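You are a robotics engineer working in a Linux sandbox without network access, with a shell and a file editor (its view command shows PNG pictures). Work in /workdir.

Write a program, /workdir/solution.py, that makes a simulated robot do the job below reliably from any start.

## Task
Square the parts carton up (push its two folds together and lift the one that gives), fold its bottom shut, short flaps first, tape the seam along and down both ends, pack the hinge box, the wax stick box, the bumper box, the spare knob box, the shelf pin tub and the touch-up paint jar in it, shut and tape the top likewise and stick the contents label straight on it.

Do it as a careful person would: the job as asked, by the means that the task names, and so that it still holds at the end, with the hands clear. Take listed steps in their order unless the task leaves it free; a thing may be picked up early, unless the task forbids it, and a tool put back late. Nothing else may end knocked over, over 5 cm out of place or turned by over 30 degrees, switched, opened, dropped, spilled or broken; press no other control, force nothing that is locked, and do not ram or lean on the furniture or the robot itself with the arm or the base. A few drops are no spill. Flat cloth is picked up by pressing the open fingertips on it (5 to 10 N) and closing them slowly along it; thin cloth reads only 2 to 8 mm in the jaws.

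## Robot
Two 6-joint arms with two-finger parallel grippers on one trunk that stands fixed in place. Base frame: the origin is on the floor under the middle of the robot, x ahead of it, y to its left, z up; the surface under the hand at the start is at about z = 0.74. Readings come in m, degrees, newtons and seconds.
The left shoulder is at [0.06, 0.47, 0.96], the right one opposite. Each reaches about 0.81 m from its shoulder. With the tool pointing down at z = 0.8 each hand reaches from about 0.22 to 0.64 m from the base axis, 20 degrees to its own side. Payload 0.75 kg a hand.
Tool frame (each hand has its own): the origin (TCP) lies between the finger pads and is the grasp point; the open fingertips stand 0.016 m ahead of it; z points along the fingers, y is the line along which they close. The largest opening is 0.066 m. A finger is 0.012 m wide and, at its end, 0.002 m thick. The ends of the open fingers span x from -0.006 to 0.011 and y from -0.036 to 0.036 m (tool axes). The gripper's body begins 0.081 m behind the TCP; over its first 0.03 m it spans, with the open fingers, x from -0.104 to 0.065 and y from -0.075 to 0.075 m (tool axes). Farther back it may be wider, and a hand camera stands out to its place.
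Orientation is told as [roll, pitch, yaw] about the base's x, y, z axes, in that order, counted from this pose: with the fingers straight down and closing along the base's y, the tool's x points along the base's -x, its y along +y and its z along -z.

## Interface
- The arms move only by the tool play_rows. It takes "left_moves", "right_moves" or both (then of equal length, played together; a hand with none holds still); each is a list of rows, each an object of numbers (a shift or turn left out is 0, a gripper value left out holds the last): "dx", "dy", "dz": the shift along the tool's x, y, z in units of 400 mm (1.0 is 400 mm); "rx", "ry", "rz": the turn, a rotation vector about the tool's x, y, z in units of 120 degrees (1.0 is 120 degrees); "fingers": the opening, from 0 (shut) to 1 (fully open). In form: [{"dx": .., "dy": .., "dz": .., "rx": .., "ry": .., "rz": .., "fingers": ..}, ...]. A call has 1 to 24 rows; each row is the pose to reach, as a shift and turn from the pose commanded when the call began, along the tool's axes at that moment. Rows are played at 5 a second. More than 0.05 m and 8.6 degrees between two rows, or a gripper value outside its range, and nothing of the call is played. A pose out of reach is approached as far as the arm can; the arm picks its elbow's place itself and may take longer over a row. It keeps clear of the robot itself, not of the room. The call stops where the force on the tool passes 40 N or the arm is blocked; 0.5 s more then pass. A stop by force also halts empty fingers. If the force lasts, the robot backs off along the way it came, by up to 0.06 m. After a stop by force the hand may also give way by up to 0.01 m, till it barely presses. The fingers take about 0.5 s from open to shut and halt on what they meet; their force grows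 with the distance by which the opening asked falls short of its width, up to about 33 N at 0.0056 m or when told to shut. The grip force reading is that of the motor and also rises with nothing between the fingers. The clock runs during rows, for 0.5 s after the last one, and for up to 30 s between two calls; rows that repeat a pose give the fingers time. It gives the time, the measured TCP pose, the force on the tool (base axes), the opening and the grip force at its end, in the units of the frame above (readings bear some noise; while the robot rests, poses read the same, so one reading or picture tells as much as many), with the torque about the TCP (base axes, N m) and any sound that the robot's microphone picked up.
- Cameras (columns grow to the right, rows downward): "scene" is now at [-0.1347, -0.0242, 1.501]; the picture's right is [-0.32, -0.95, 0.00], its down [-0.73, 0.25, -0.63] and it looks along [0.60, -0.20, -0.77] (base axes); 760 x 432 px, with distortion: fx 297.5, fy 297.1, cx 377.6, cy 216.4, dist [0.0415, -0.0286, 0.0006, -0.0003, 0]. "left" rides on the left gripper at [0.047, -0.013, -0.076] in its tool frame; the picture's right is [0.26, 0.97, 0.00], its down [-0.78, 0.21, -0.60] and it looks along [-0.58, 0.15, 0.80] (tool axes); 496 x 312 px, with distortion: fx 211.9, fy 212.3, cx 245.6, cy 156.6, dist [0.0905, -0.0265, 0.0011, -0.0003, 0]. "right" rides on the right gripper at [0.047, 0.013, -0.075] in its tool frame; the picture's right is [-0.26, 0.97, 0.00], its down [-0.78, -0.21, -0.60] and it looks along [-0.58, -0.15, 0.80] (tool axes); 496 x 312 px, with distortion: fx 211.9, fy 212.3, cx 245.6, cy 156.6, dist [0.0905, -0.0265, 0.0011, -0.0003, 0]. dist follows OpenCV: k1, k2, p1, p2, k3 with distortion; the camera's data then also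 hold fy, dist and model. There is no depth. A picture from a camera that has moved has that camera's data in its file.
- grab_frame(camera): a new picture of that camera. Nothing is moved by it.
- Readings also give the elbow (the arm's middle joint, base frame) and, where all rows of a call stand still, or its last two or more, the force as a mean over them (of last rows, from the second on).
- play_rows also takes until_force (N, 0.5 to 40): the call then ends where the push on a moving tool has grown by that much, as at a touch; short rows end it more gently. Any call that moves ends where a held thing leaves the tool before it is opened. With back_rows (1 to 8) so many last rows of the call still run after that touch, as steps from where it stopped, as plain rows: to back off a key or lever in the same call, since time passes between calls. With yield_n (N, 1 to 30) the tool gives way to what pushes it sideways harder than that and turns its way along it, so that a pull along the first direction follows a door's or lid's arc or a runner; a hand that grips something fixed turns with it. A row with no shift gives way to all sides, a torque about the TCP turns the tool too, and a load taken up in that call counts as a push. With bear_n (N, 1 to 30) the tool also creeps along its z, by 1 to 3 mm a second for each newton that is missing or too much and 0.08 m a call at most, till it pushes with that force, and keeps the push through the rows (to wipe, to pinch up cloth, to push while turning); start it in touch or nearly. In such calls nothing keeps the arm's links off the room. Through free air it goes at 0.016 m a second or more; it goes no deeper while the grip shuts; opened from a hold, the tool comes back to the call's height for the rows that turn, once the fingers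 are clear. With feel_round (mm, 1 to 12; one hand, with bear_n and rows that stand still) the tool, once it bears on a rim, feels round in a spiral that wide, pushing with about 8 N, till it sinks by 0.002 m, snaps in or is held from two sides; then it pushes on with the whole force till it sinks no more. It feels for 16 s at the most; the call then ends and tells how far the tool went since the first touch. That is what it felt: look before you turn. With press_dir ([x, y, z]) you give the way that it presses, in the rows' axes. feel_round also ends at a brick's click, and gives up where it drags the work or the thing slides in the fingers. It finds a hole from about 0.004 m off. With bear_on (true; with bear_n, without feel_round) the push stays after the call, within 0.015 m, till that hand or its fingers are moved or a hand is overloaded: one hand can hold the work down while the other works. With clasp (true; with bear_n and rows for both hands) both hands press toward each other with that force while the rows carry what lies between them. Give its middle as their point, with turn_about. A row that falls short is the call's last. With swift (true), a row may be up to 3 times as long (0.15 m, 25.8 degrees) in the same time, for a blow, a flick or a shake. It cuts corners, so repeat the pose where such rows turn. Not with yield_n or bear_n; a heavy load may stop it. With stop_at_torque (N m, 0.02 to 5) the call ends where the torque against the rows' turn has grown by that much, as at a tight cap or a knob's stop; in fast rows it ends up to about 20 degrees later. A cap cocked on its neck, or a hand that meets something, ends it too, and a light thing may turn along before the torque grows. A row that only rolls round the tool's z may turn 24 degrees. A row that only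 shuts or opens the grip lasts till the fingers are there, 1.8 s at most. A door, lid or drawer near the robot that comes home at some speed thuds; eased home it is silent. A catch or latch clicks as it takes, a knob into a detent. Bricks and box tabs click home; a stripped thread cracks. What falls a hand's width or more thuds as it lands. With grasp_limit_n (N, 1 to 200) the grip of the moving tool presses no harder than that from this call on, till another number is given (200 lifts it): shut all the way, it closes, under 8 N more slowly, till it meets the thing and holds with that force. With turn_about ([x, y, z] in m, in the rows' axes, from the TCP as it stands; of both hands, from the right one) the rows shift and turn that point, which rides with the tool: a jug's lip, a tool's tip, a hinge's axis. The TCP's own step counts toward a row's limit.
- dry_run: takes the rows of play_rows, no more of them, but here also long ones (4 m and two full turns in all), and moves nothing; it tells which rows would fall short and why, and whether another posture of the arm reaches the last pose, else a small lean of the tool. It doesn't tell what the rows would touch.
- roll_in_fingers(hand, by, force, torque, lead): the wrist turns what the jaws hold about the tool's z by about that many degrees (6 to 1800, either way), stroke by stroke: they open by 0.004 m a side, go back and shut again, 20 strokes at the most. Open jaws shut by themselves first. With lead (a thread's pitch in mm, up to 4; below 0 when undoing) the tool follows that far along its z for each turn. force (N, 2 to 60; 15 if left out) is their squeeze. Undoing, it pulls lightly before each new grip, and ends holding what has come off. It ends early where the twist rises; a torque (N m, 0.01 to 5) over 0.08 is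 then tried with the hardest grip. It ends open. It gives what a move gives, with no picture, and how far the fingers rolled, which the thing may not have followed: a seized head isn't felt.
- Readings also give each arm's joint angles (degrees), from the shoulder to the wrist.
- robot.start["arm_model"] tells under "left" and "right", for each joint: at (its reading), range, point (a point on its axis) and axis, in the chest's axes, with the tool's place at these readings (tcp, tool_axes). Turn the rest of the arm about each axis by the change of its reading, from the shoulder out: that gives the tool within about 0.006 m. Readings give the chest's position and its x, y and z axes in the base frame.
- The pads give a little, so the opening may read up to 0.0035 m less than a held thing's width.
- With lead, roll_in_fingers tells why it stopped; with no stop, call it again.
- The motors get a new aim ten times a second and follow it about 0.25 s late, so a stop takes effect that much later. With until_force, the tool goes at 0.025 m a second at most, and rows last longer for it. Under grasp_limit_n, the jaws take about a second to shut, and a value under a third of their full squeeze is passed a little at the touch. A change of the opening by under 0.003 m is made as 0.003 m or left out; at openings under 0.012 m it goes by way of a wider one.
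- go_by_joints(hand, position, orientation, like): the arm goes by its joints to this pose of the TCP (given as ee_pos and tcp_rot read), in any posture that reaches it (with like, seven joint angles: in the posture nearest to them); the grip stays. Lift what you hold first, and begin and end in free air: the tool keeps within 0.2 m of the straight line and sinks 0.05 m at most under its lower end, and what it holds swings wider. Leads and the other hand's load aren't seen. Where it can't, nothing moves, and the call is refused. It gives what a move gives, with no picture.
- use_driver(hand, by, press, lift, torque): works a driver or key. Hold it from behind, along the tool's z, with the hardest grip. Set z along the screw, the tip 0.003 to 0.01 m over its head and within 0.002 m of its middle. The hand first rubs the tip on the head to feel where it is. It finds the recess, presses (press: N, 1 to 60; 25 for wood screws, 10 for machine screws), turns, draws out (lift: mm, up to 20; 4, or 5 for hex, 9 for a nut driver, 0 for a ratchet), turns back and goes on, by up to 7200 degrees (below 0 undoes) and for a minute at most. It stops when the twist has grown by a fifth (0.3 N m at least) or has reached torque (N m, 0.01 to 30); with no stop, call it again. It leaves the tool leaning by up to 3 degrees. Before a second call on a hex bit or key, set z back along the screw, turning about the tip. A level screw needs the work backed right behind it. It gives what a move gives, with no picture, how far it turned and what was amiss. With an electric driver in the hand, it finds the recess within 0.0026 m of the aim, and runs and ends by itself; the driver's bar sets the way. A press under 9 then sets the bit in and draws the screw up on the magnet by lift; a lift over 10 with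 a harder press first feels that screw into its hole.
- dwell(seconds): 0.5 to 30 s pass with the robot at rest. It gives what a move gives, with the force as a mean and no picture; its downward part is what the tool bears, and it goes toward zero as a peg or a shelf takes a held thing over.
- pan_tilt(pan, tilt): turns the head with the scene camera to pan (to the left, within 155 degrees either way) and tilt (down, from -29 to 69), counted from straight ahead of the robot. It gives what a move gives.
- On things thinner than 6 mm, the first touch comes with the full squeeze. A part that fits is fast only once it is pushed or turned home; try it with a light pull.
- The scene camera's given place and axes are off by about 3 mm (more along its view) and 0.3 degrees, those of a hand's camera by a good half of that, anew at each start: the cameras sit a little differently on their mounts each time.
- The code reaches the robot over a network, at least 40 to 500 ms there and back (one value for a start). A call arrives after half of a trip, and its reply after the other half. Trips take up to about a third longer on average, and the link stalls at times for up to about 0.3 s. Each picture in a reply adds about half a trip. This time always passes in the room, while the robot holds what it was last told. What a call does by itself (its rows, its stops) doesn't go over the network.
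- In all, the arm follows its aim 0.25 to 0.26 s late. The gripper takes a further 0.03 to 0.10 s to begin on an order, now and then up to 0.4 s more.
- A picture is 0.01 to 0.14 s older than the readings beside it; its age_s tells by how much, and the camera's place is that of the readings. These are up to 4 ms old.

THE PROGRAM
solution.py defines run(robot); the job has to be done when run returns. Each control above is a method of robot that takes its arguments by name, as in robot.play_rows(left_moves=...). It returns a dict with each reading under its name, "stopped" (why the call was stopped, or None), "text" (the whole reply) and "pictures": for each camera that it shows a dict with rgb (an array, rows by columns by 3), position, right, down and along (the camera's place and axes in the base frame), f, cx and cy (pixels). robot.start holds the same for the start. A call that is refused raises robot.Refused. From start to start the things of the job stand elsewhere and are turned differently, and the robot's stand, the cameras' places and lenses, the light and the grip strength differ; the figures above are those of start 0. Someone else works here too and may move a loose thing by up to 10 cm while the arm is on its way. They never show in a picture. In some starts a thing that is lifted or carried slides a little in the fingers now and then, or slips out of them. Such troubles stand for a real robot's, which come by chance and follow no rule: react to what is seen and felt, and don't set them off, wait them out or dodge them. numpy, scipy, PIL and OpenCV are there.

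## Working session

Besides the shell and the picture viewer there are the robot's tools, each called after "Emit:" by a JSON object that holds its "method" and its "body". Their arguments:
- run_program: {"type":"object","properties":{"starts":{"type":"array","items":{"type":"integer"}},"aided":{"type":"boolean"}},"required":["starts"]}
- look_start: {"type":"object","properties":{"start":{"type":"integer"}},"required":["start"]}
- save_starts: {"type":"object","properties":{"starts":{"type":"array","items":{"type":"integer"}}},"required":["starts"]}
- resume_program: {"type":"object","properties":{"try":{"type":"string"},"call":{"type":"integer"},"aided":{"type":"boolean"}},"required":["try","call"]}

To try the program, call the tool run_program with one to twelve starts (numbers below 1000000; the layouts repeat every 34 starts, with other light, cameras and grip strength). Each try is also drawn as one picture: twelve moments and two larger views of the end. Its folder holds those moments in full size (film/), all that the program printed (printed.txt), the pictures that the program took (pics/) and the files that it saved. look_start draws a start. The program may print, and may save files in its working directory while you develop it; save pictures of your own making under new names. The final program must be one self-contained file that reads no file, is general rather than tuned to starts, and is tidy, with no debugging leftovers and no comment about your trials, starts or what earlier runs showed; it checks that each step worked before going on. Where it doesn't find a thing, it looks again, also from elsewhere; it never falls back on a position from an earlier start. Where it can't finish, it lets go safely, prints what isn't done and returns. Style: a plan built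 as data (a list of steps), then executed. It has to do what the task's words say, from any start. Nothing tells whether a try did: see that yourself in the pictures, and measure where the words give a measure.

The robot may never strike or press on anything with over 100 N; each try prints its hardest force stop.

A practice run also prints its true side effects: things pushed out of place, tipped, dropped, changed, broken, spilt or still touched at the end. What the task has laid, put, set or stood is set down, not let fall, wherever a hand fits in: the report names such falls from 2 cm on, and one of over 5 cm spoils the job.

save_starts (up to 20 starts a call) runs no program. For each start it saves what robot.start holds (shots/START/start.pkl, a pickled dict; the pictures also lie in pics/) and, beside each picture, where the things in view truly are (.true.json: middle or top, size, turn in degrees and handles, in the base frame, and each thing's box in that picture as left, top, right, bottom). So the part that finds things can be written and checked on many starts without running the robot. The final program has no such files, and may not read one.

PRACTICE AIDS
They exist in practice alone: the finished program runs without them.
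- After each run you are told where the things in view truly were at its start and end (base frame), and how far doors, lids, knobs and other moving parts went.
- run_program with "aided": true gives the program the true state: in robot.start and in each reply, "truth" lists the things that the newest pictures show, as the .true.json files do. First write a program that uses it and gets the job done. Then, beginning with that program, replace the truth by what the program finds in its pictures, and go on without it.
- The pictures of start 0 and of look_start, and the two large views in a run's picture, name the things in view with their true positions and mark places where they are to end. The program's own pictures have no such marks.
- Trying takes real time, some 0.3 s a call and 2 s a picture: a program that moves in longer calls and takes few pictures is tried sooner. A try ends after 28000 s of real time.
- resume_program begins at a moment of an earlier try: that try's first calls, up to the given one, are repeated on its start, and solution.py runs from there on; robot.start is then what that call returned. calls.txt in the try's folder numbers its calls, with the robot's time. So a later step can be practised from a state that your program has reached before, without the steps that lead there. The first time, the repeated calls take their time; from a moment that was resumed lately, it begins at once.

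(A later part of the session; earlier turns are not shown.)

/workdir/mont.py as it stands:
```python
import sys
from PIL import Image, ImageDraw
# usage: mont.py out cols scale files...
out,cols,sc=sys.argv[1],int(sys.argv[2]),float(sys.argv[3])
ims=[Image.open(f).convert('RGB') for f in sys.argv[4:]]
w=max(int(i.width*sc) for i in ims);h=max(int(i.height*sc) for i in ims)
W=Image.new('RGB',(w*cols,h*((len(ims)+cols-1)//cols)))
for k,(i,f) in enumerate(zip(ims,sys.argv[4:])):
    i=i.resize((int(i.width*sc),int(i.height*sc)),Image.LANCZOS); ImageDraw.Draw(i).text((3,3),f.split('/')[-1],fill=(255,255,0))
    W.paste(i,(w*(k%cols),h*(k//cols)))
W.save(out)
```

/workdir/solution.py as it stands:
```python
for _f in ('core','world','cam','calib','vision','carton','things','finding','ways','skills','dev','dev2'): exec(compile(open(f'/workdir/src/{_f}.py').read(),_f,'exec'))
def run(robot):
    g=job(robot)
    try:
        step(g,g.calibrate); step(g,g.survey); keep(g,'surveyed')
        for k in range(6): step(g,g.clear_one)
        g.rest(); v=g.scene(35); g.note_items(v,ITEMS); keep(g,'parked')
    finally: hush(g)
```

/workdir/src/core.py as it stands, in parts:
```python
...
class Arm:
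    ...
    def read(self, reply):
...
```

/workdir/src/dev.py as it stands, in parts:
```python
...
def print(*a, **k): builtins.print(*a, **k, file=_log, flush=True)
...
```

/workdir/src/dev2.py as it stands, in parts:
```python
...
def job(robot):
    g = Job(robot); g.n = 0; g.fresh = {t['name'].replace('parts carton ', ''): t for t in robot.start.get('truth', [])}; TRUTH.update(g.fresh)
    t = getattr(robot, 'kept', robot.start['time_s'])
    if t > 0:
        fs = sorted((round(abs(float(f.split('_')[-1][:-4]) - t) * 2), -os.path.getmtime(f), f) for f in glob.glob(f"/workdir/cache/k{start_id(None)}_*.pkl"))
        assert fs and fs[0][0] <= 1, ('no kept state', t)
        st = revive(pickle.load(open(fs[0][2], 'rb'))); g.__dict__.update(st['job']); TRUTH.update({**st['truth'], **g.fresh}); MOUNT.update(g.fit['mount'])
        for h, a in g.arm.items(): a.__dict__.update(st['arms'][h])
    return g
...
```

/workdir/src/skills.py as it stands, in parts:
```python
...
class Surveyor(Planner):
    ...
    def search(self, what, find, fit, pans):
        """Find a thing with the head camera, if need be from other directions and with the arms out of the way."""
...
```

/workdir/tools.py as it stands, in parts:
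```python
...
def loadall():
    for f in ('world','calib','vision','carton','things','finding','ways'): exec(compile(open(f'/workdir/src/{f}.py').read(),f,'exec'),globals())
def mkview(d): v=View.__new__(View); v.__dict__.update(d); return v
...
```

```bash
cd /workdir && cat src/old_skills.py src/steps0.py src/steps1.py src/dev.py mock.py
```

```text
# ---------------------------------------------------------------- the steps

class Job(Planner):
    def move_carton(self, start, end, top, force=12):
        """Clasp the carton at start and set it down at end (each: point between the hands, azimuth, roll), by way of height top."""
        (p0, az0, roll0), (p1, az1, roll1) = start, end
        over = [(vec(*(p0 + (p1 - p0) * k)[:2], top), az0 + (az1 - az0) * k, roll0 + (roll1 - roll0) * k) for k in np.linspace(0, 1, 13)]
        carry = joined(*(clasp(*at, force=force) for at in over))
        near = clasp(p0 + 0.02 * Z, az0, roll0, 0.035)
        away = clasp(p1 + 0.02 * Z, az1, roll1, 0.035)
        whole = joined(near, clasp(*start), carry, clasp(*end), away)
        for hand, fingers in ((L, 0), (R, 0.85)):
            self.make_ready(hand, whole[hand], fingers)
        self.trace(clasp(*start, gap=0.012))
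        for hand in HANDS:
            self.settle(hand)
        self.trace(joined(clasp(*start, gap=0.001), clasp(*start, force=force)), step=0.007); self.note('clasped')
        self.trace({hand: way[:1] for hand, way in carry.items()}, step=0.015); self.note('up')
        self.trace({hand: way[1:7] for hand, way in carry.items()}, step=0.015, turn=5); self.note('half')
        self.trace({hand: way[7:] for hand, way in carry.items()}, step=0.015, turn=5); self.note('over')
        self.trace(clasp(p1 + 0.012 * Z, az1, roll1, force=force), step=0.015)
        self.trace(clasp(p1 - 0.004 * Z, az1, roll1, force=force), step=0.006); self.note('down')
        self.trace(joined(clasp(*end), clasp(*end, gap=0.012), away), step=0.008); self.note('away')

    def pick(self, hand, item, yaw, grip):
        fingers = min(1.0, (item.size[1] + 0.02) / FULL_OPENING)
        at = placed(grip, item.foot, rot(Z, yaw))
        self.make_ready(hand, [raised(at, 0.07), at], fingers)
        self.settle(hand)
        self.look(hand)
        self.go(hand, *raised(at, 0.03))
        self.settle(hand)
        self.go(hand, *at, step=0.012)
        self.settle(hand, 0.003, 1); show(self, hand, 'pick')
        width = self.grip(hand, 0); print('  pick', item.name, width)
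        del self.things[item.name]
        self.held[hand] = item.balls(grip)
        self.arm[hand].load = (0.6, np.zeros(3))
        self.go(hand, *raised(at, 0.08), step=0.02)

    def release(self, hand, item):
        self.let_go(hand)
        self.grip(hand, (item.size[1] + 0.01) / FULL_OPENING)

    def set_down(self, hand, item, grip):
        at = placed(grip, item.foot, rot(Z, item.yaw))
        self.make_ready(hand, [raised(at, 0.06), at])
        self.go(hand, *raised(at, 0.015))
        self.settle(hand)
        self.go(hand, *raised(at, -0.002), step=0.008)
        self.release(hand, item)
        self.go(hand, *raised(at, 0.07))
        self.things[item.name] = item.blocks()

    def pack_pose(self, item, grip, along, across, level):
        """The item leans toward the carton's middle, so that the gripper fits between the flaps, and stands on its inner edge."""
        K, side = self.carton, np.copysign(1, across)
        axes = rot(K.along, 460 * across) @ np.column_stack([K.along, K.across, Z])
        edge = vec(*K.at(along, across - side * item.size[1] / 2)[:2], TABLE + level)
        return placed(grip, edge + side * item.size[1] / 2 * axes[:, 1], axes)

    def fold(self, kind, top, hold):
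        """Fold a pair of flaps to the angle top, hold them there and let them spring back."""
        K = self.see_carton()
        there, back = flap_ways(K, kind, -20, top), flap_ways(K, kind, top, 55 if kind == "short" else 30, 0)
        for hand in (R, L):
            self.make_ready(hand, there[hand], 0)
            self.settle(hand)
        self.trace(there, step=0.015); show(self, L, 'top'); show(self, R); carton(self)
        self.call("dwell", seconds=hold); carton(self)
        self.trace(back, step=0.015)
        self.trace({hand: [raised(self.target(hand), 0.05)] for hand in HANDS}); carton(self, 'released')

    def take_gun(self):
        gun = self.see_gun()
        at = placed(GUN_GRIP, gun.handle, gun.axes)
        self.make_ready(R, [raised(at, 0.08), at], 0.62)
        self.look(R)
        gun = self.see_gun()
        at = placed(GUN_GRIP, gun.handle, gun.axes)
        self.go(R, *raised(at, 0.04))
        self.settle(R)
        self.go(R, *at, step=0.015)
        self.settle(R, 0.003, 1)
        print('  gun', self.grip(R, 0))
        del self.things["gun"]
        self.held[R] = in_tool(GUN_BALLS, GUN_GRIP)
        self.arm[R].load = (4.3, GUN_GRIP[1].T @ (vec(0.11, 0.01, 0) - GUN_GRIP[0]))
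        self.arm[R].point = GUN_GRIP[1].T @ (ROLLER - GUN_GRIP[0])
        self.go(R, *raised(at, 0.1), step=0.02)
        self.gun = gun

    def return_gun(self):
        at = placed(GUN_GRIP, self.gun.handle, self.gun.axes)
        self.make_ready(R, [raised(at, 0.1), at])
        self.go(R, *raised(at, 0.02))
        self.settle(R)
        self.go(R, *at, step=0.01)
        self.let_go(R)
        self.go(R, *at)
        self.grip(R, 0.62)
        self.go(R, *raised(at, 0.1))
        self.things["gun"] = self.gun.blocks()

    def press(self, way, fingers):
        self.make_ready(L, way, fingers)
        self.settle(L)
        self.trace({L: way[1:]}, step=0.012); show(self, L, 'press'); carton(self)

    def lift_off(self, hand):
        p, axes = self.target(hand)
        self.trace({hand: [(p + 0.01 * Z, axes), (p + 0.035 * Z - 0.025 * axes[:, 2], axes)]}, step=0.008)

    def tape(self):
        K = self.see_carton()
        self.press(hold_way(K), 1)
        self.flaps = (90, 90)
        K = self.see_carton()
        self.take_gun()
        self.make_ready(R, sum(tape_ways(K, GUN_GRIP), []))
        self.look(R); grip = true_grip(self, GUN_GRIP)
        come, climb, first, rest, descend, leave = tape_ways(K, grip)

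        def roll(way, settle=False, step=0.01):
            for point in way:
                self.trace({R: [point]}, step=step); print(self.n, gun_true(self, K, grip))
            if settle:
                self.settle(R)

        roll(come[1:], True)
        roll(climb, True)
        roll(first)
        self.lift_off(L)
        self.press(side_hold_way(K), 0)
        roll(rest, True)
        roll(descend)
        roll(leave, step=0.02)
        self.lift_off(L)
L_, R_ = 'left', 'right'
def square(g, A, u, top=138, side=1):
    B = A + 0.24 * u
    stop = aim(azimuth(u) + 15, 48, -90)
    def radial(th): return np.cos(np.radians(th)) * u + np.sin(np.radians(th)) * Z
    def poke(th, push, down=45, press=0.0, lift=0.0):
        R = aim(azimuth(-u), down, side * 28)
        low = R[:, 1] * -np.sign(R[:, 1] @ (Z - u))
        edge = B + 0.004 * Z + (0.17 - press) * radial(th) - push * u + lift * Z
        return edge + 0.006 * R[:, 0] - 0.034 * low - 0.016 * R[:, 2], R
    g.swing({L_: tip(A - 0.015 * u + 0.04 * Z, stop), R_: poke(2, -0.015, lift=0.04)}, {L_: 0, R_: 1})
    g.trace({L_: [tip(A - 0.014 * u - 0.001 * Z, stop)], R_: [poke(2, -0.014, lift=-0.003)]}, step=0.015)
    g.trace({L_: [tip(A + 0.006 * u - 0.001 * Z, stop)], R_: [poke(2, 0.012, lift=-0.003)]}, step=0.006); show(g, L_); show(g, R_); carton(g)
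    g.trace({R_: [poke(8, 0.012), poke(14, 0.012), poke(20, 0.008)]}, step=0.01); show(g, R_); carton(g)
    g.trace({R_: [poke(th, 0.004, np.interp(th, [40, 80], [45, 80])) for th in range(30, 81, 10)]}, step=0.015); show(g, R_); carton(g); g.look('scene')
    g.go(R_, *poke(85, 0.0, 88, lift=-0.002)); show(g, R_); carton(g); g.look('scene')
    g.trace({L_: [tip(A - 0.04 * u + 0.02 * Z, stop), tip(A - 0.15 * u + 0.2 * Z, stop)]}); show(g, R_); carton(g)
    for ths in ((95, 105), (115, 125), (top,)):
        g.trace({R_: [poke(th, 0, 88, lift=-0.002) for th in ths]}, step=0.015); show(g, R_); carton(g)
    g.look('scene'); watch(g, 1, 1)
    g.trace({R_: [poke(th, 0, 88, lift=np.interp(th, [100, 130], [0.004, 0])) for th in range(130, 99, -10)] + [poke(95, 0, 88, lift=0.05)]}, step=0.015); show(g, R_); carton(g); g.look('scene')
def clasp_pose(c, u, side_axis, spread_axis, sign, gap, lean=25):
    """sign +1: left hand (points along u). side_axis: the way the fingers lean"""
    z = np.cos(np.radians(lean)) * sign * u + np.sin(np.radians(lean)) * side_axis
    R = frame(z, spread_axis)
    if R[:, 0] @ side_axis < 0: R = frame(z, -spread_axis)
    return tip(c - sign * (0.1245 + gap) * u + 0.006 * R[:, 0], R)
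def prepare(g, h, poses, fingers=None):
    found = postures_for(h, poses); now = g.arm[h].goal
    m, path = max(found, key=lambda f: min(f[0], 12) - np.abs(f[1][0] - now).sum())
    print('  prepare', h, [round(f[0]) for f in found], np.degrees(path[0]).round())
    if fingers is not None: g.grip(h, fingers, 2)
    t = g.reply['time_s']; g.by_joints(h, path[0]); show(g, h, f"dt={g.reply['time_s'] - t:.1f}")
def flip90(g, c, u, a, to, squeeze=0.013):
    def both(c, T, gap): return {L_: [clasp_pose(c, u, T @ a, T @ Z, 1, gap)], R_: [clasp_pose(c, u, T @ a, T @ Z, -1, gap)]}
    I = np.eye(3); c = c + 0.01 * Z
    ways = {L_: [], R_: []}
    for ph in range(0, 91, 10):
        T = rot(np.cross(Z, a), ph); k = ph / 90; s, co = np.sin(np.radians(ph)), np.cos(np.radians(ph))
        p = c * (1 - k) + to * k; p[2] = TABLE + 0.098 * co + 0.136 * s + 0.025
        for h, w in both(p, T, -squeeze).items(): ways[h] += w
    for h in HANDS: prepare(g, h, both(c + 0.16 * Z, I, 0.05)[h] + both(c, I, 0.025)[h] + ways[h], 1)
    g.trace(both(c, I, 0.025)); g.settle(L_); g.settle(R_)
    g.trace(both(c, I, -squeeze), step=0.01); show(g, L_); show(g, R_); carton(g); g.look('scene')
    for k in range(0, 10, 2):
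        g.trace({h: w[k:k + 2] for h, w in ways.items()}, step=0.012, turn=4); box_truth(g)
        if (g.pose(R_)[0] - g.target(R_)[0]) @ u < 0.004:
            print('lost'); g.trace({h: [(g.target(h)[0] + s * 0.05 * u, g.target(h)[1])] for h, s in ((L_, -1), (R_, 1))}); g.look('scene'); return False
    g.look('scene')
    p[2] = TABLE + 0.136 - 0.002
    g.trace(both(p, T, -squeeze), step=0.006); show(g, L_); show(g, R_); carton(g)
    g.trace(both(p, T, 0.03), step=0.015); carton(g); g.look('scene'); box_truth(g); return True
def pinch_flip(g, c, u, a, to, yaw, th=85):
    h = L_; local = vec(0.085 * np.cos(np.radians(th)) - 0.07, -0.111, 0.086); C0 = np.column_stack([u, a, Z])
    z = unit(vec(1, 1, 0)); Rl = frame(z, Z)
    if Rl[1, 0] < 0: Rl = frame(z, -Z)
    def pose(c, C, back=0): return c + C @ (local - back * z), C @ Rl
    way = []
    for ph in range(0, 91, 10):
        k = ph / 90; s, co = np.sin(np.radians(ph)), np.cos(np.radians(ph))
        p = c * (1 - k) + to * k; p[2] = TABLE + 0.089 * co + 0.136 * s + 0.04
        way.append(pose(p, rot(Z, yaw * k) @ rot(np.cross(Z, a), ph) @ C0))
    start = pose(c, C0, 0.07)
    prepare(g, h, [(start[0] + 0.08 * Z, start[1]), start, pose(c, C0)] + way, 0.6)
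    g.go(h, *start); g.settle(h); g.go(h, *pose(c, C0), step=0.015); g.settle(h); carton(g); print('grip', g.grip(h, 0)); carton(g); g.look('scene')
    for k in range(0, 10, 2):
        g.trace({h: way[k:k + 2]}, step=0.02); show(g, h); box_truth(g); carton(g)
    g.look('scene')
    for dz in (-0.015, -0.015, -0.012): g.shift(h, dz * Z); show(g, h); box_truth(g); carton(g)
    g.look('scene')
def flap_tip(hinge, inward, th, r=0.065, off=0.004):
    t = np.radians(th); return hinge + r * (np.cos(t) * Z + np.sin(t) * inward) + off * (np.sin(t) * Z - np.cos(t) * inward)
def flap_way(K, kind, side, R, angles, radius, moment, shift=0.0):
    hinge, inward = K.hinge(kind, side); way = []
    hinge = hinge + shift * (K.along if kind == 'long' else K.across)
    for a in angles:
        r = radius(a); p = on_flap(hinge, inward, a, r, 0.006)
        way.append((*tip(p, R), (on_flap(hinge, inward, a, r, -0.994) - p) * moment(a) / r))
    return way
def square_by_pinch(g, K):
    hinge, inward = K.hinge('short', 1); w0 = np.cross(inward, Z); corner = hinge + 0.085 * w0
    def pinch(shear, back=0):
        w = rot(Z, -shear) @ K.across; z = unit(-Z + 0.3 * w); R = frame(z, np.cross(Z, w))
        if R[:, 0] @ w > 0: R = frame(z, -np.cross(Z, w))
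        return corner - 0.095 * w + 0.07 * Z - back * z, R
    g.make_ready(R_, [pinch(K.shear, 0.05), pinch(K.shear), pinch(-4)], 0.5)
    g.settle(R_); g.go(R_, *pinch(K.shear), step=0.015); g.settle(R_); print(g.grip(R_, 0)); carton(g)
    g.go(R_, *pinch(-4), step=0.01); carton(g)
    g.grip(L_, 0.5); p, R = g.target(L_); g.go(L_, p - 0.04 * R[:, 2] + 0.04 * Z); carton(g)
    g.grip(R_, 0.6); g.go(R_, *pinch(-4, 0.05)); carton(g)
def gun_balls(grip):
    b = [(x, 0, 0, 0.018) for x in np.linspace(-0.05, 0.08, 6)] + [(0.1326 + 0.028 * np.cos(a), 0.0264 + 0.028 * np.sin(a), 0, 0.032) for a in np.arange(6) * np.pi / 3]
    b += [(0.2376, -0.0348, z, 0.0125) for z in (-0.016, 0, 0.016)] + [(0.2, -0.02, 0, 0.02)]
    b = np.array(b); b[:, :3] = (b[:, :3] - grip[0]) @ grip[1]; return b
def hold_flaps(g, K, at=-0.07, force=14, down=50, roll=0):
    R = aim(azimuth(K.along), down, roll)
    way = [(*tip(K.at(at, 0, h), R), -f * Z) for h, f in ((0.085, 0), (0.05, 0), (0.03, 3), (0.004, force))]
    g.make_ready(L_, way, 1); g.settle(L_); g.trace({L_: way[1:]}, step=0.012); show(g, L_); carton(g)
def true_grip(g, grip):
    """tool pose in the gun frame, from truth"""
    t = g.fresh.get('red tape gun')
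    if not t: return grip
    p, R = g.pose(R_); G = R @ grip[1].T; d = G.T @ (np.array(t['centre']) - t['handles'][0])
    G = G @ rot(Y, -np.degrees(np.arctan2(d[2], d[0])))
    o = (np.array(t['handles'][0]) + t['centre'] - G @ vec(.0934, .017, 0)) / 2
    new = G.T @ (p - o), G.T @ R; new[0][1] = 0
    print('  grip', new[0].round(4), 'beta', np.degrees(np.arcsin(new[1][0, 2])).round(1)); return new
def gun_true(g, K, grip):
    """roller (along, across, up) in the carton frame and lean, from truth"""
    t = g.fresh.get('red tape gun')
    if not t: return 'no truth'
    p, R = g.pose(R_); G = R @ grip[1].T; d = unit(np.array(t['centre']) - t['handles'][0]); d0 = G @ unit(vec(.0934, .017, 0))
    G = Rotation.align_vectors([d], [d0])[0].as_matrix() @ G
    r = np.array(t['centre']) + G @ (ROLLER - [.0934, .017, 0]) - K.middle
    return f"r({r @ K.along * 1000:.0f},{r @ K.across * 1000:.0f},{r[2] * 1000:.0f}) lean {np.degrees(np.arctan2(G[:, 0] @ K.along, -G[2, 0])):.0f} e{((p - g.target(R_)[0]) @ np.column_stack([K.along, K.across, Z]) * 1000).round(0)} F{(g.arm[R_].force @ np.column_stack([K.along, K.across, Z])).round(0)} o{g.arm[R_].opening}"
def side_hold(g, K, force=16, at=-0.06, across=0.055):
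    R = aim(azimuth(K.along) - 62, 45, 0)
    way = [(*tip(K.at(at, across + o, h), R), -f * Z) for o, h, f in ((0.02, 0.04, 0), (0, 0.015, 0), (0, 0.004, force))]
    g.make_ready(L_, way, 1); g.settle(L_); g.trace({L_: way[1:]}, step=0.012); show(g, L_); carton(g)
def top_picture(g, K, name='top.png'):
    v = g.look('scene'); xs = np.arange(-.16, .16, .0005); cs = np.arange(-.1, .1, .0005)
    P = K.middle + xs[None, :, None] * K.along + cs[::-1, None, None] * K.across + .002 * Z
    im = v.sample(v.rgb, v.project(P)).copy(); cv2.imwrite(name, im[..., ::-1])
import builtins, pickle, os, json, glob, time
np.set_printoptions(precision=4, suppress=True, linewidth=170)
_log = open('log.txt', 'w')
def print(*a, **k): builtins.print(*a, **k, file=_log, flush=True)
TRUTH = {}
_call = Rig.call
def _dev_call(self, name, **kw):
    self.n = getattr(self, 'n', 0) + 1
    try: r = _call(self, name, **kw)
    except self.robot.Refused as e:
        print('   >> REFUSED', self.n, name, str(e)[:200], np.round(kw.get('like', [])), np.degrees(self.arm[kw.get('hand', 'left')].angles).round()); raise
    self.fresh = {t['name'].replace('parts carton ', ''): t for t in r.get('truth', []) or []}
    TRUTH.update(self.fresh)
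    if 'left_ee_pos' in r:
        odd = [l for l in r["text"].split("\n") if not l.startswith(("time_s", "left_", "right_", "chest", "head", "left joints", "right joints", "truth", "stops so far"))]
        if odd: print("   >>", self.n, [o[:150] for o in odd])
    return r
Rig.call = _dev_call
def carton(g, tag=''):
    T = g.fresh; s = f'#{g.n} {tag} '
    if 'parts carton' in T: t = T['parts carton']; s += f"C{t['centre']} y{t['yaw']:.0f} t{t['tilt']} "
    for n, t in sorted(T.items(), key=lambda a: a[0].split()[1:]):
        if 'now' in t and (abs(t['now']) > 2.5 or 'wall' in n) and not (n == 'back wall' and 'left wall' in T): s += ''.join(w[0] for w in n.split()[:2]) + f"={t['now']:.0f} "
    print(s)
def show(g, h, tag=''):
    a = g.arm[h]
    print(f"#{g.n} {tag} {h[0]} p{a.pose[0].round(3)} e{((a.pose[0] - a.target[0]) * 1000).round(0)} dq{np.degrees(a.q - a.goal).round(1)} F{a.force.round(0)} o{a.opening}")
def start_id(robot):
    return int(os.getcwd().split('start')[-1].split('_')[0]) if 'start' in os.getcwd() else int(os.environ.get('START', 0))
def flat_frame():
    """A = middle of left fold on the table, u = along walls to the right fold, a = toward the top flaps"""
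    f = TRUTH['front bottom flap']; u = -unit(f['axis']); a = unit(np.cross(Z, u))
    m = np.array(f['pivot']) + 0.051 * a; m[2] = TABLE
    return m - 0.12 * u, u, a
def watch(g, n=8, dt=0.5):
    for k in range(n): g.call('dwell', seconds=dt); carton(g, f"t={g.reply['time_s']:.1f}")
def keepview(g, cam, name):
    v = g.look(cam); pickle.dump(v.__dict__, open(f'view_{name}.pkl', 'wb')); return v
def box_truth(g):
    """centre, u (left->right wall), a (bottom->top), m (front->back wall) from whatever is in view"""
    T = g.fresh; th = np.radians(next((T[n]['now'] if n != 'back wall' else 180 - T[n]['now'] for n in ('left wall', 'right wall', 'back wall') if n in T), 90))
    e = 0.1725 * vec(np.cos(th), 0, np.sin(th)); P, Q = [], []
    mid = {'front': -e / 2, 'back': e / 2, 'left': vec(-0.1225, 0, 0), 'right': vec(0.1225, 0, 0)}
    for n, t in T.items():
        w = n.split()
        if n == 'parts carton': P.append(mid['front']); Q.append(t['centre'])
        elif w[-1] == 'wall': P.append(mid[w[0]]); Q.append(t['centre'])
        elif w[-1] == 'flap': P.append(mid[w[0]] + vec(0, (0.051 if w[0] in ('front', 'back') else 0.047) * (1 if w[1] == 'top' else -1), 0)); Q.append(t['pivot'])
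    P, Q = np.array(P), np.array(Q); r, res = Rotation.align_vectors(Q - Q.mean(0), P - P.mean(0)); R = r.as_matrix()
    c = Q.mean(0) - R @ P.mean(0); print(f'   box c{c.round(3)} u{R[:,0].round(2)} a{R[:,1].round(2)} th{np.degrees(th):.0f} n{len(P)} res{res*1000:.1f}')
    return c, R[:, 0], R[:, 1], R[:, 2]
def true_carton(g, flaps=(0, 0), rim=0.051):
    g.look('scene'); c, u, a, m = box_truth(g); T = g.fresh
    th = next((T[n]['now'] if n != 'back wall' else 180 - T[n]['now'] for n in ('left wall', 'right wall', 'back wall') if n in T), 90)
    K = Carton(c + rim * Z, u, flaps, (90 - th) * np.sign(np.cross(Z, u) @ m)); g.things['carton'] = K.blocks(); return K
_follow = Rig.follow
def _dev_follow(self, paths, *a, **k):
    n = len(next(iter(paths.values()))); gap = 1
    for i in range(n):
        B = [self.balls(h, paths[h][i] if h in paths else None) for h in HANDS]; gap = min(gap, gap_between(*B))
        B = [self.balls(h, paths[h][i] if h in paths else None, as_read=True) for h in HANDS]
        gap = min(gap, gap_between(*B) + .008, *[gap_to(b, stacked(ROBOT_BLOCKS[:1])) + .004 for b in B])
    m = min(joint_margin(q) for p in paths.values() for q in p)
    if gap < 0.012 or m < 4:
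        s = f'   !! call {self.n + 1} gap {gap * 1000:.0f} margin {m:.0f}'; print(s)
        if self.reply['time_s'] < 0: builtins.print(s)
    return _follow(self, paths, *a, **k)
Rig.follow = _dev_follow
"""kinematic dry check of solution.py: python3 mock.py [start [kept time]]"""
import sys,pickle,json,os,runpy,copy,glob
exec(open('/workdir/src/core.py').read())
class Mock:
    class Refused(Exception): pass
    def __init__(s,n,t=None):
        s.start=pickle.load(open(f'/workdir/shots/{n}/start.pkl','rb')); s.pics=s.start['pictures']
        s.start['truth']=[t for c in('scene','left','right') for t in json.load(open(f'/workdir/shots/{n}/pics/000_{c}.true.json'))['things']]
        s.start['truth'].append({'name': 'red tape gun', 'centre': [0.494, -0.681, 0.769], 'yaw': 10.0, 'tilt': 0,'handles': [[0.405, -0.714, 0.769]]})
        gun=s.start['truth'][-1]
        if t:
            ex=pickle.load(open(f'/workdir/cache/st{n}_{t}.pkl','rb'))[1]; s.start.update(ex['_reply']); s.start['truth']=list({'red tape gun':gun,**ex['_truth'],**ex['_fresh']}.values())
        s.r=dict(s.start); s.r['text']='time_s'; s.r['stopped']=None; A={h:Arm(h,s.r) for h in HANDS}; s.P={h:A[h].reading for h in A}; s.Q={h:A[h].angles for h in A}; s.n=0
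        if t:
            for h,x in pickle.load(open(f'/workdir/cache/st{n}_{t}.pkl','rb'))[0].items(): s.P[h]=x[0]
        s.r['time_s']=-1.0
    def put(s,h):
        q=np.degrees(s.Q[h])*JOINT_SIGN[h]
        s.r[h+'_ee_pos']=s.P[h][0];s.r[h+'_tcp_rot']=Rotation.from_matrix(s.P[h][1]@DOWN.T).as_euler('xyz',degrees=True);s.r[h+'_joint angles']=np.insert(q,2,0)
    def play_rows(s,**k):
        s.n+=1
        for h in HANDS:
            p0,R0=s.P[h]
            for row in k.get(h+'_moves',[]):
                p=p0+R0@vec(*[row.get(a,0) for a in('dx','dy','dz')])*.4;R=R0@turned(vec(*[row.get(a,0) for a in('rx','ry','rz')])*120)
                q=ik(h,p,R,s.Q[h])
                if (q<JOINT_RANGE[:,0]).any() or (q>JOINT_RANGE[:,1]).any() or np.abs(q-s.Q[h]).max()>0.6: print('MOCK: bad row call',s.n,h,p,np.degrees(q).round())
                s.P[h]=p,R;s.Q[h]=q
            s.put(h)
        return dict(s.r)
    def go_by_joints(s,hand,position,orientation,like):
        s.n+=1; s.Q[hand]=np.radians(np.delete(like,2))*JOINT_SIGN[hand]; s.P[hand]=vec(*position),Rotation.from_euler('xyz',orientation,degrees=True).as_matrix()@DOWN; s.put(hand); return dict(s.r)
    def __getattr__(s,n):
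        def f(**k): s.n+=1; return dict(s.r)
        return f
os.makedirs('/tmp/mock',exist_ok=True);os.chdir('/tmp/mock');n=int(sys.argv[1]) if len(sys.argv)>1 else 0;os.environ['START']=str(n)
runpy.run_path('/workdir/solution.py')['run'](Mock(n,sys.argv[2] if len(sys.argv)>2 else None));print('mock ok')
```

```bash
cd /workdir && sed -i "s/t = getattr(robot, 'kept', robot.start\['time_s'\])/t = getattr(robot, '__dict__', {}).get('kept_time', robot.start['time_s'])/" src/dev2.py && cat > lint.py <<'E'
"""undefined globals / self attributes / unused things in the dev solution"""
import ast,re,sys,builtins,symtable
files=re.search(r"\((.*?)\):",open('/workdir/solution.py').readline()).group(1).replace("'",'').split(',')
src=''.join(open(f'/workdir/src/{f}.py').read()+'\n' for f in files)+''.join(open('/workdir/solution.py').readlines()[1:])
top=symtable.symtable(src,'all','exec'); known={s.get_name() for s in top.get_symbols() if s.is_assigned() or s.is_imported() or s.is_namespace()}|set(dir(builtins))
def walk(t):
    for s in t.get_symbols():
        if s.is_global() and s.is_referenced() and s.get_name() not in known: print('undefined',s.get_name(),'in',t.get_name())
    for c in t.get_children(): walk(c)
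walk(top)
tree=ast.parse(src); attrs=set()
for n in ast.walk(tree):
    if isinstance(n,ast.FunctionDef): attrs.add(n.name)
    if isinstance(n,ast.Attribute) and isinstance(n.ctx,ast.Store): attrs.add(n.attr)
for n in ast.walk(tree):
    if isinstance(n,ast.Attribute) and isinstance(n.value,ast.Name) and n.value.id in('self','g') and n.attr not in attrs and n.attr!='__dict__': print('no attribute',n.attr,src.split('\n')[n.lineno-1].strip()[:80])
if len(sys.argv)>1:
    for n in ast.walk(tree):
        if isinstance(n,(ast.FunctionDef,ast.ClassDef)) and len(re.findall(r'\b'+n.name+r'\b',src))<2: print('unused',n.name)
print('lint done')
E
python3 lint.py; cat lr.sh sh.sh ed.sh
```

```text
no attribute sum return errors(x), {camera: sum(g.sum() > 12 for g, shot in zip(good, shots) if s
lint done
#!/bin/bash
# print last run dir
ls -d /workdir/runs/*/ | sort | tail -${1:-1} | head -1
#!/bin/bash
# sh.sh N cols scale : log + montage of last N pics
cd /workdir; d=$(./lr.sh); cut -c1-${W:-200} $d/log.txt; [ -n "$1" ] && python3 mont.py /tmp/a.png ${2:-3} ${3:-0.7} $(ls $d/pics/*.png | tail -$1)
#!/bin/bash
cd /workdir; (echo "exec(open('/workdir/tools.py').read().split('class Plot')[0].split('for _f')[0]); exec('def sub'+open('/workdir/tools.py').read().split('def sub')[1].split('#END')[0])"; cat) | python3 -
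```

Emit:
{"method": "run_program", "body": {"starts": [5], "aided": true}}

```text
start 5: the program ran to its end; ended at 418 s after 213 calls; force stops 0; side effects: none; picture: runs/075_start5/film.png
truly, at the start (base frame, m): parts carton middle [0.435, -0.283, 0.742], turned -98.0 degrees; hinge box middle [0.349, 0.115, 0.76], turned 85.0 degrees; parts carton inside top [0.391, -0.276, 0.828], turned -98.0 degrees; wax stick box middle [0.358, -0.03, 0.751], turned 105.0 degrees; bumper box middle [0.633, 0.079, 0.75], turned 10.0 degrees; spare knob box middle [0.427, -0.01, 0.76], turned 77.0 degrees; shelf pin tub middle [0.508, 0.094, 0.757], turned 37.0 degrees; touch-up paint jar middle [0.442, 0.076, 0.761], turned 1.0 degrees; contents label middle [0.52, -0.04, 0.815], turned -107.0 degrees; parts carton left bottom flap middle [0.351, -0.235, 0.749], turned to 0.0 degrees (shut 90.0, open 0.0); parts carton front bottom flap middle [0.342, -0.269, 0.742], turned to 0.0 degrees (shut 90.0, open 0.0); parts carton left wall middle [0.44, -0.248, 0.749], turned to 2.0 degrees (shut 90.0, open 0.0); parts carton back bottom flap middle [0.318, -0.438, 0.752], turned to 0.0 degrees (shut 90.0, open 0.0); parts carton back wall middle [0.411, -0.451, 0.752], turned to 178.0 degrees (shut 90.0, open 0.0); parts carton left top flap middle [0.529, -0.261, 0.749], turned to 0.0 degrees (shut 90.0, open 0.0); green light lead middle [0.396, 0.22, 0.743]
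truly, at the end (base frame, m): bumper box middle [0.46, 0.597, 0.75], turned 0.0 degrees; spare knob box middle [0.46, 0.317, 0.76], turned 90.0 degrees; contents label middle [0.52, -0.04, 0.815], turned -107.0 degrees; green light lead middle [0.396, 0.22, 0.743]; parts carton right bottom flap middle [0.317, -0.473, 0.745], turned to -0.0 degrees (shut 90.0, open 0.0); green plug middle [0.506, 0.268, 0.747], turned -90.0 degrees; parts carton back bottom flap middle [0.318, -0.438, 0.752], turned to 0.0 degrees (shut 90.0, open 0.0); parts carton right wall middle [0.406, -0.486, 0.745], turned to 2.0 degrees (shut 90.0, open 0.0); parts carton back wall middle [0.411, -0.451, 0.752], turned to 178.0 degrees (shut 90.0, open 0.0)
truly, parts that move: parts carton left bottom flap turns from 90 (shut) to 0 (open) degrees: 0 at the start, 0 to 0 on the way, 0 at the end; parts carton front bottom flap turns from 90 (shut) to 0 (open) degrees: 0 at the start, 0 to 0 on the way, 0 at the end; parts carton left wall turns from 90 (shut) to 0 (open) degrees: 2 at the start, 2 to 2 on the way, 2 at the end; parts carton back bottom flap turns from 90 (shut) to 0 (open) degrees: 0 at the start, 0 to 0 on the way, 0 at the end; parts carton back wall turns from 90 (shut) to 0 (open) degrees: 178 at the start, 178 to 178 on the way, 178 at the end; parts carton left top flap turns from 90 (shut) to 0 (open) degrees: 0 at the start, 0 to 0 on the way, 0 at the end; parts carton front top flap turns from 90 (shut) to 0 (open) degrees: 0 at the start, 0 to 0 on the way, 0 at the end; parts carton back top flap turns from 90 (shut) to 0 (open) degrees: 0 at the start, 0 to 0 on the way, 0 at the end
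```

```bash
cd /workdir && W=150 ./sh.sh | head -120; ls runs/075_start5/pics | tail -5
```

```text
== calibrate () t=0
{'left': np.int64(7), 'right': np.int64(6), 'scene': np.int64(3)} [ 0.4786 -0.3468]
== survey () t=115
#64 see hinge box [ 0. -2.] 2 [0.92]
#64 see wax stick box [ 0. -2.] 0 [0.74]
#64 see bumper box [ 2. -1.] 5 [0.5]
#64 see spare knob box [ 2. -3.] 86 [0.85]
#64 see shelf pin tub [ 1. -2.] 0 [0.58]
#64 see touch-up paint jar [3. 2.] 0 [0.54]
#67 see label [-2. -1.] -0 [0.75 1.  ]
#70 see tape gun  [0.82 1.  ]
#73 see flat carton at [ 0.422 -0.369] -98.0 [0.47 0.99]
KEEP surveyed time 143.3 n 73
== clear_one () t=143
  grip left 0.0131 87 [0. 0. 0.] [0.34  0.495 0.74 ] 0
#76 see hinge box [-1. -2.] -0 [0.99]
#79 pick l p[0.348 0.112 0.765] e[-0. -1.  0.] dq[-0.1  0.1 -0.2 -0.1  0.   0.1] F[ 2. -4.  0.] o0.0659
  width 0.0435
#91 see wax stick box [ 0. -2.] -0 [0.75]
#91 see bumper box [ 3. -1.] 4 [0.55]
#91 see spare knob box [ 2. -1.] -2 [0.85]
#91 see shelf pin tub [ 1. -1.] 0 [0.57]
#91 see touch-up paint jar [3. 2.] 0 [0.65]
== clear_one () t=179
  grip left 0.014 0 [0. 0. 0.] [0.34  0.315 0.74 ] 0
#96 see touch-up paint jar [-1. -2.] 0 [0.65]
#98 pick l p[0.441 0.075 0.768] e[0. 0. 1.] dq[ 0.  -0.2  0.2  0.  -0.2  0. ] F[-0.  2. -0.] o0.0605
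  width 0.0384
#107 see wax stick box [ 0. -2.] 0 [0.75]
#107 see bumper box [ 3. -1.] 4 [0.55]
#107 see spare knob box [ 2. -1.] -2 [0.85]
#107 see shelf pin tub [ 2. -1.] 0 [0.88]
== clear_one () t=211
  grip left 0.0104 -75 [  0. -50.   0.] [0.34  0.685 0.74 ] 0
#114 see wax stick box [-1. -3.] -0 [0.88]
#118 pick l p[ 0.359 -0.035  0.758] e[ 2. -2.  5.] dq[ 0.1 -0.3 -0.1 -0.4 -0.3  0.6] F[-0.  1.  2.] o0.052
  width 0.031
#129 see bumper box [ 3. -1.] 4 [0.55]
#129 see spare knob box [ 2. -3.] 87 [0.87]
#129 see shelf pin tub [ 2. -1.] 0 [0.89]
== clear_one () t=254
  grip left 0.0139 0 [  0. -15.   0.] [0.4  0.4  0.74] 0
#135 see shelf pin tub [-1. -2.] 0 [0.55]
#138 pick l p[0.507 0.091 0.76 ] e[-0. -1.  1.] dq[ 0.  -0.  -0.1 -0.2  0.   0.4] F[ 2. -3.  1.] o0.061
  width 0.0387
#147 see bumper box [ 3. -1.] 4 [0.55]
#147 see spare knob box [ 2. -3.] 87 [0.87]
== clear_one () t=291
  grip left 0.0137 -17 [  0. -15.   0.] [0.46  0.315 0.74 ] 0
#150 see spare knob box [-0. -2.] -1 [0.86]
#155 pick l p[ 0.428 -0.012  0.766] e[1. 0. 1.] dq[ 0.1 -0.  -0.1 -0.1  0.  -0.1] F[ 3. -4.  1.] o0.0618
  width 0.0451
#166 see bumper box [ 3. -1.] 4 [0.55]
== clear_one () t=325
  grip left 0.0049 15 [-13. -47. -28.] [0.42 0.1  0.74] 0
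#176 see bumper box [ 1. -3.] -0 [0.9]
#180 pick l p[0.636 0.074 0.758] e[ 2. -2.  4.] dq[-0.  -0.1 -0.5 -0.4  0.1  0.3] F[-3.  2.  2.] o0.0659
  width 0.0402
  grip left 0.014 0 [0. 0. 0.] [0.46  0.595 0.74 ] 0
#193 see bumper box [ 0. -2.] 0 [0.92]
  grip left 0.0138 -24 [0. 0. 0.] [0.46  0.595 0.74 ] 0
#195 see bumper box [ 0. -2.] 0 [0.92]
#197 pick l p[0.426 0.095 0.759] e[-0.  1.  0.] dq[ 0.1 -0.   0.   0.   0.3  0.1] F[-3.  2. -0.] o0.0598
  width 0.0386
#211 see hinge box [ 3. -3.] 1 [0.73]
#211 see wax stick box [-0. -2.] -1 [0.52]
#211 see bumper box [21. 15.] 78 [0.32]
#211 see spare knob box [ 2. -2.] 7 [0.87]
#211 see shelf pin tub [ 0. -2.] 0 [0.77]
#211 see touch-up paint jar [5. 1.] 0 [0.4]
KEEP parked time 410.9 n 211
241_scene.png
245_scene.json
245_scene.png
247_scene.json
247_scene.png
```

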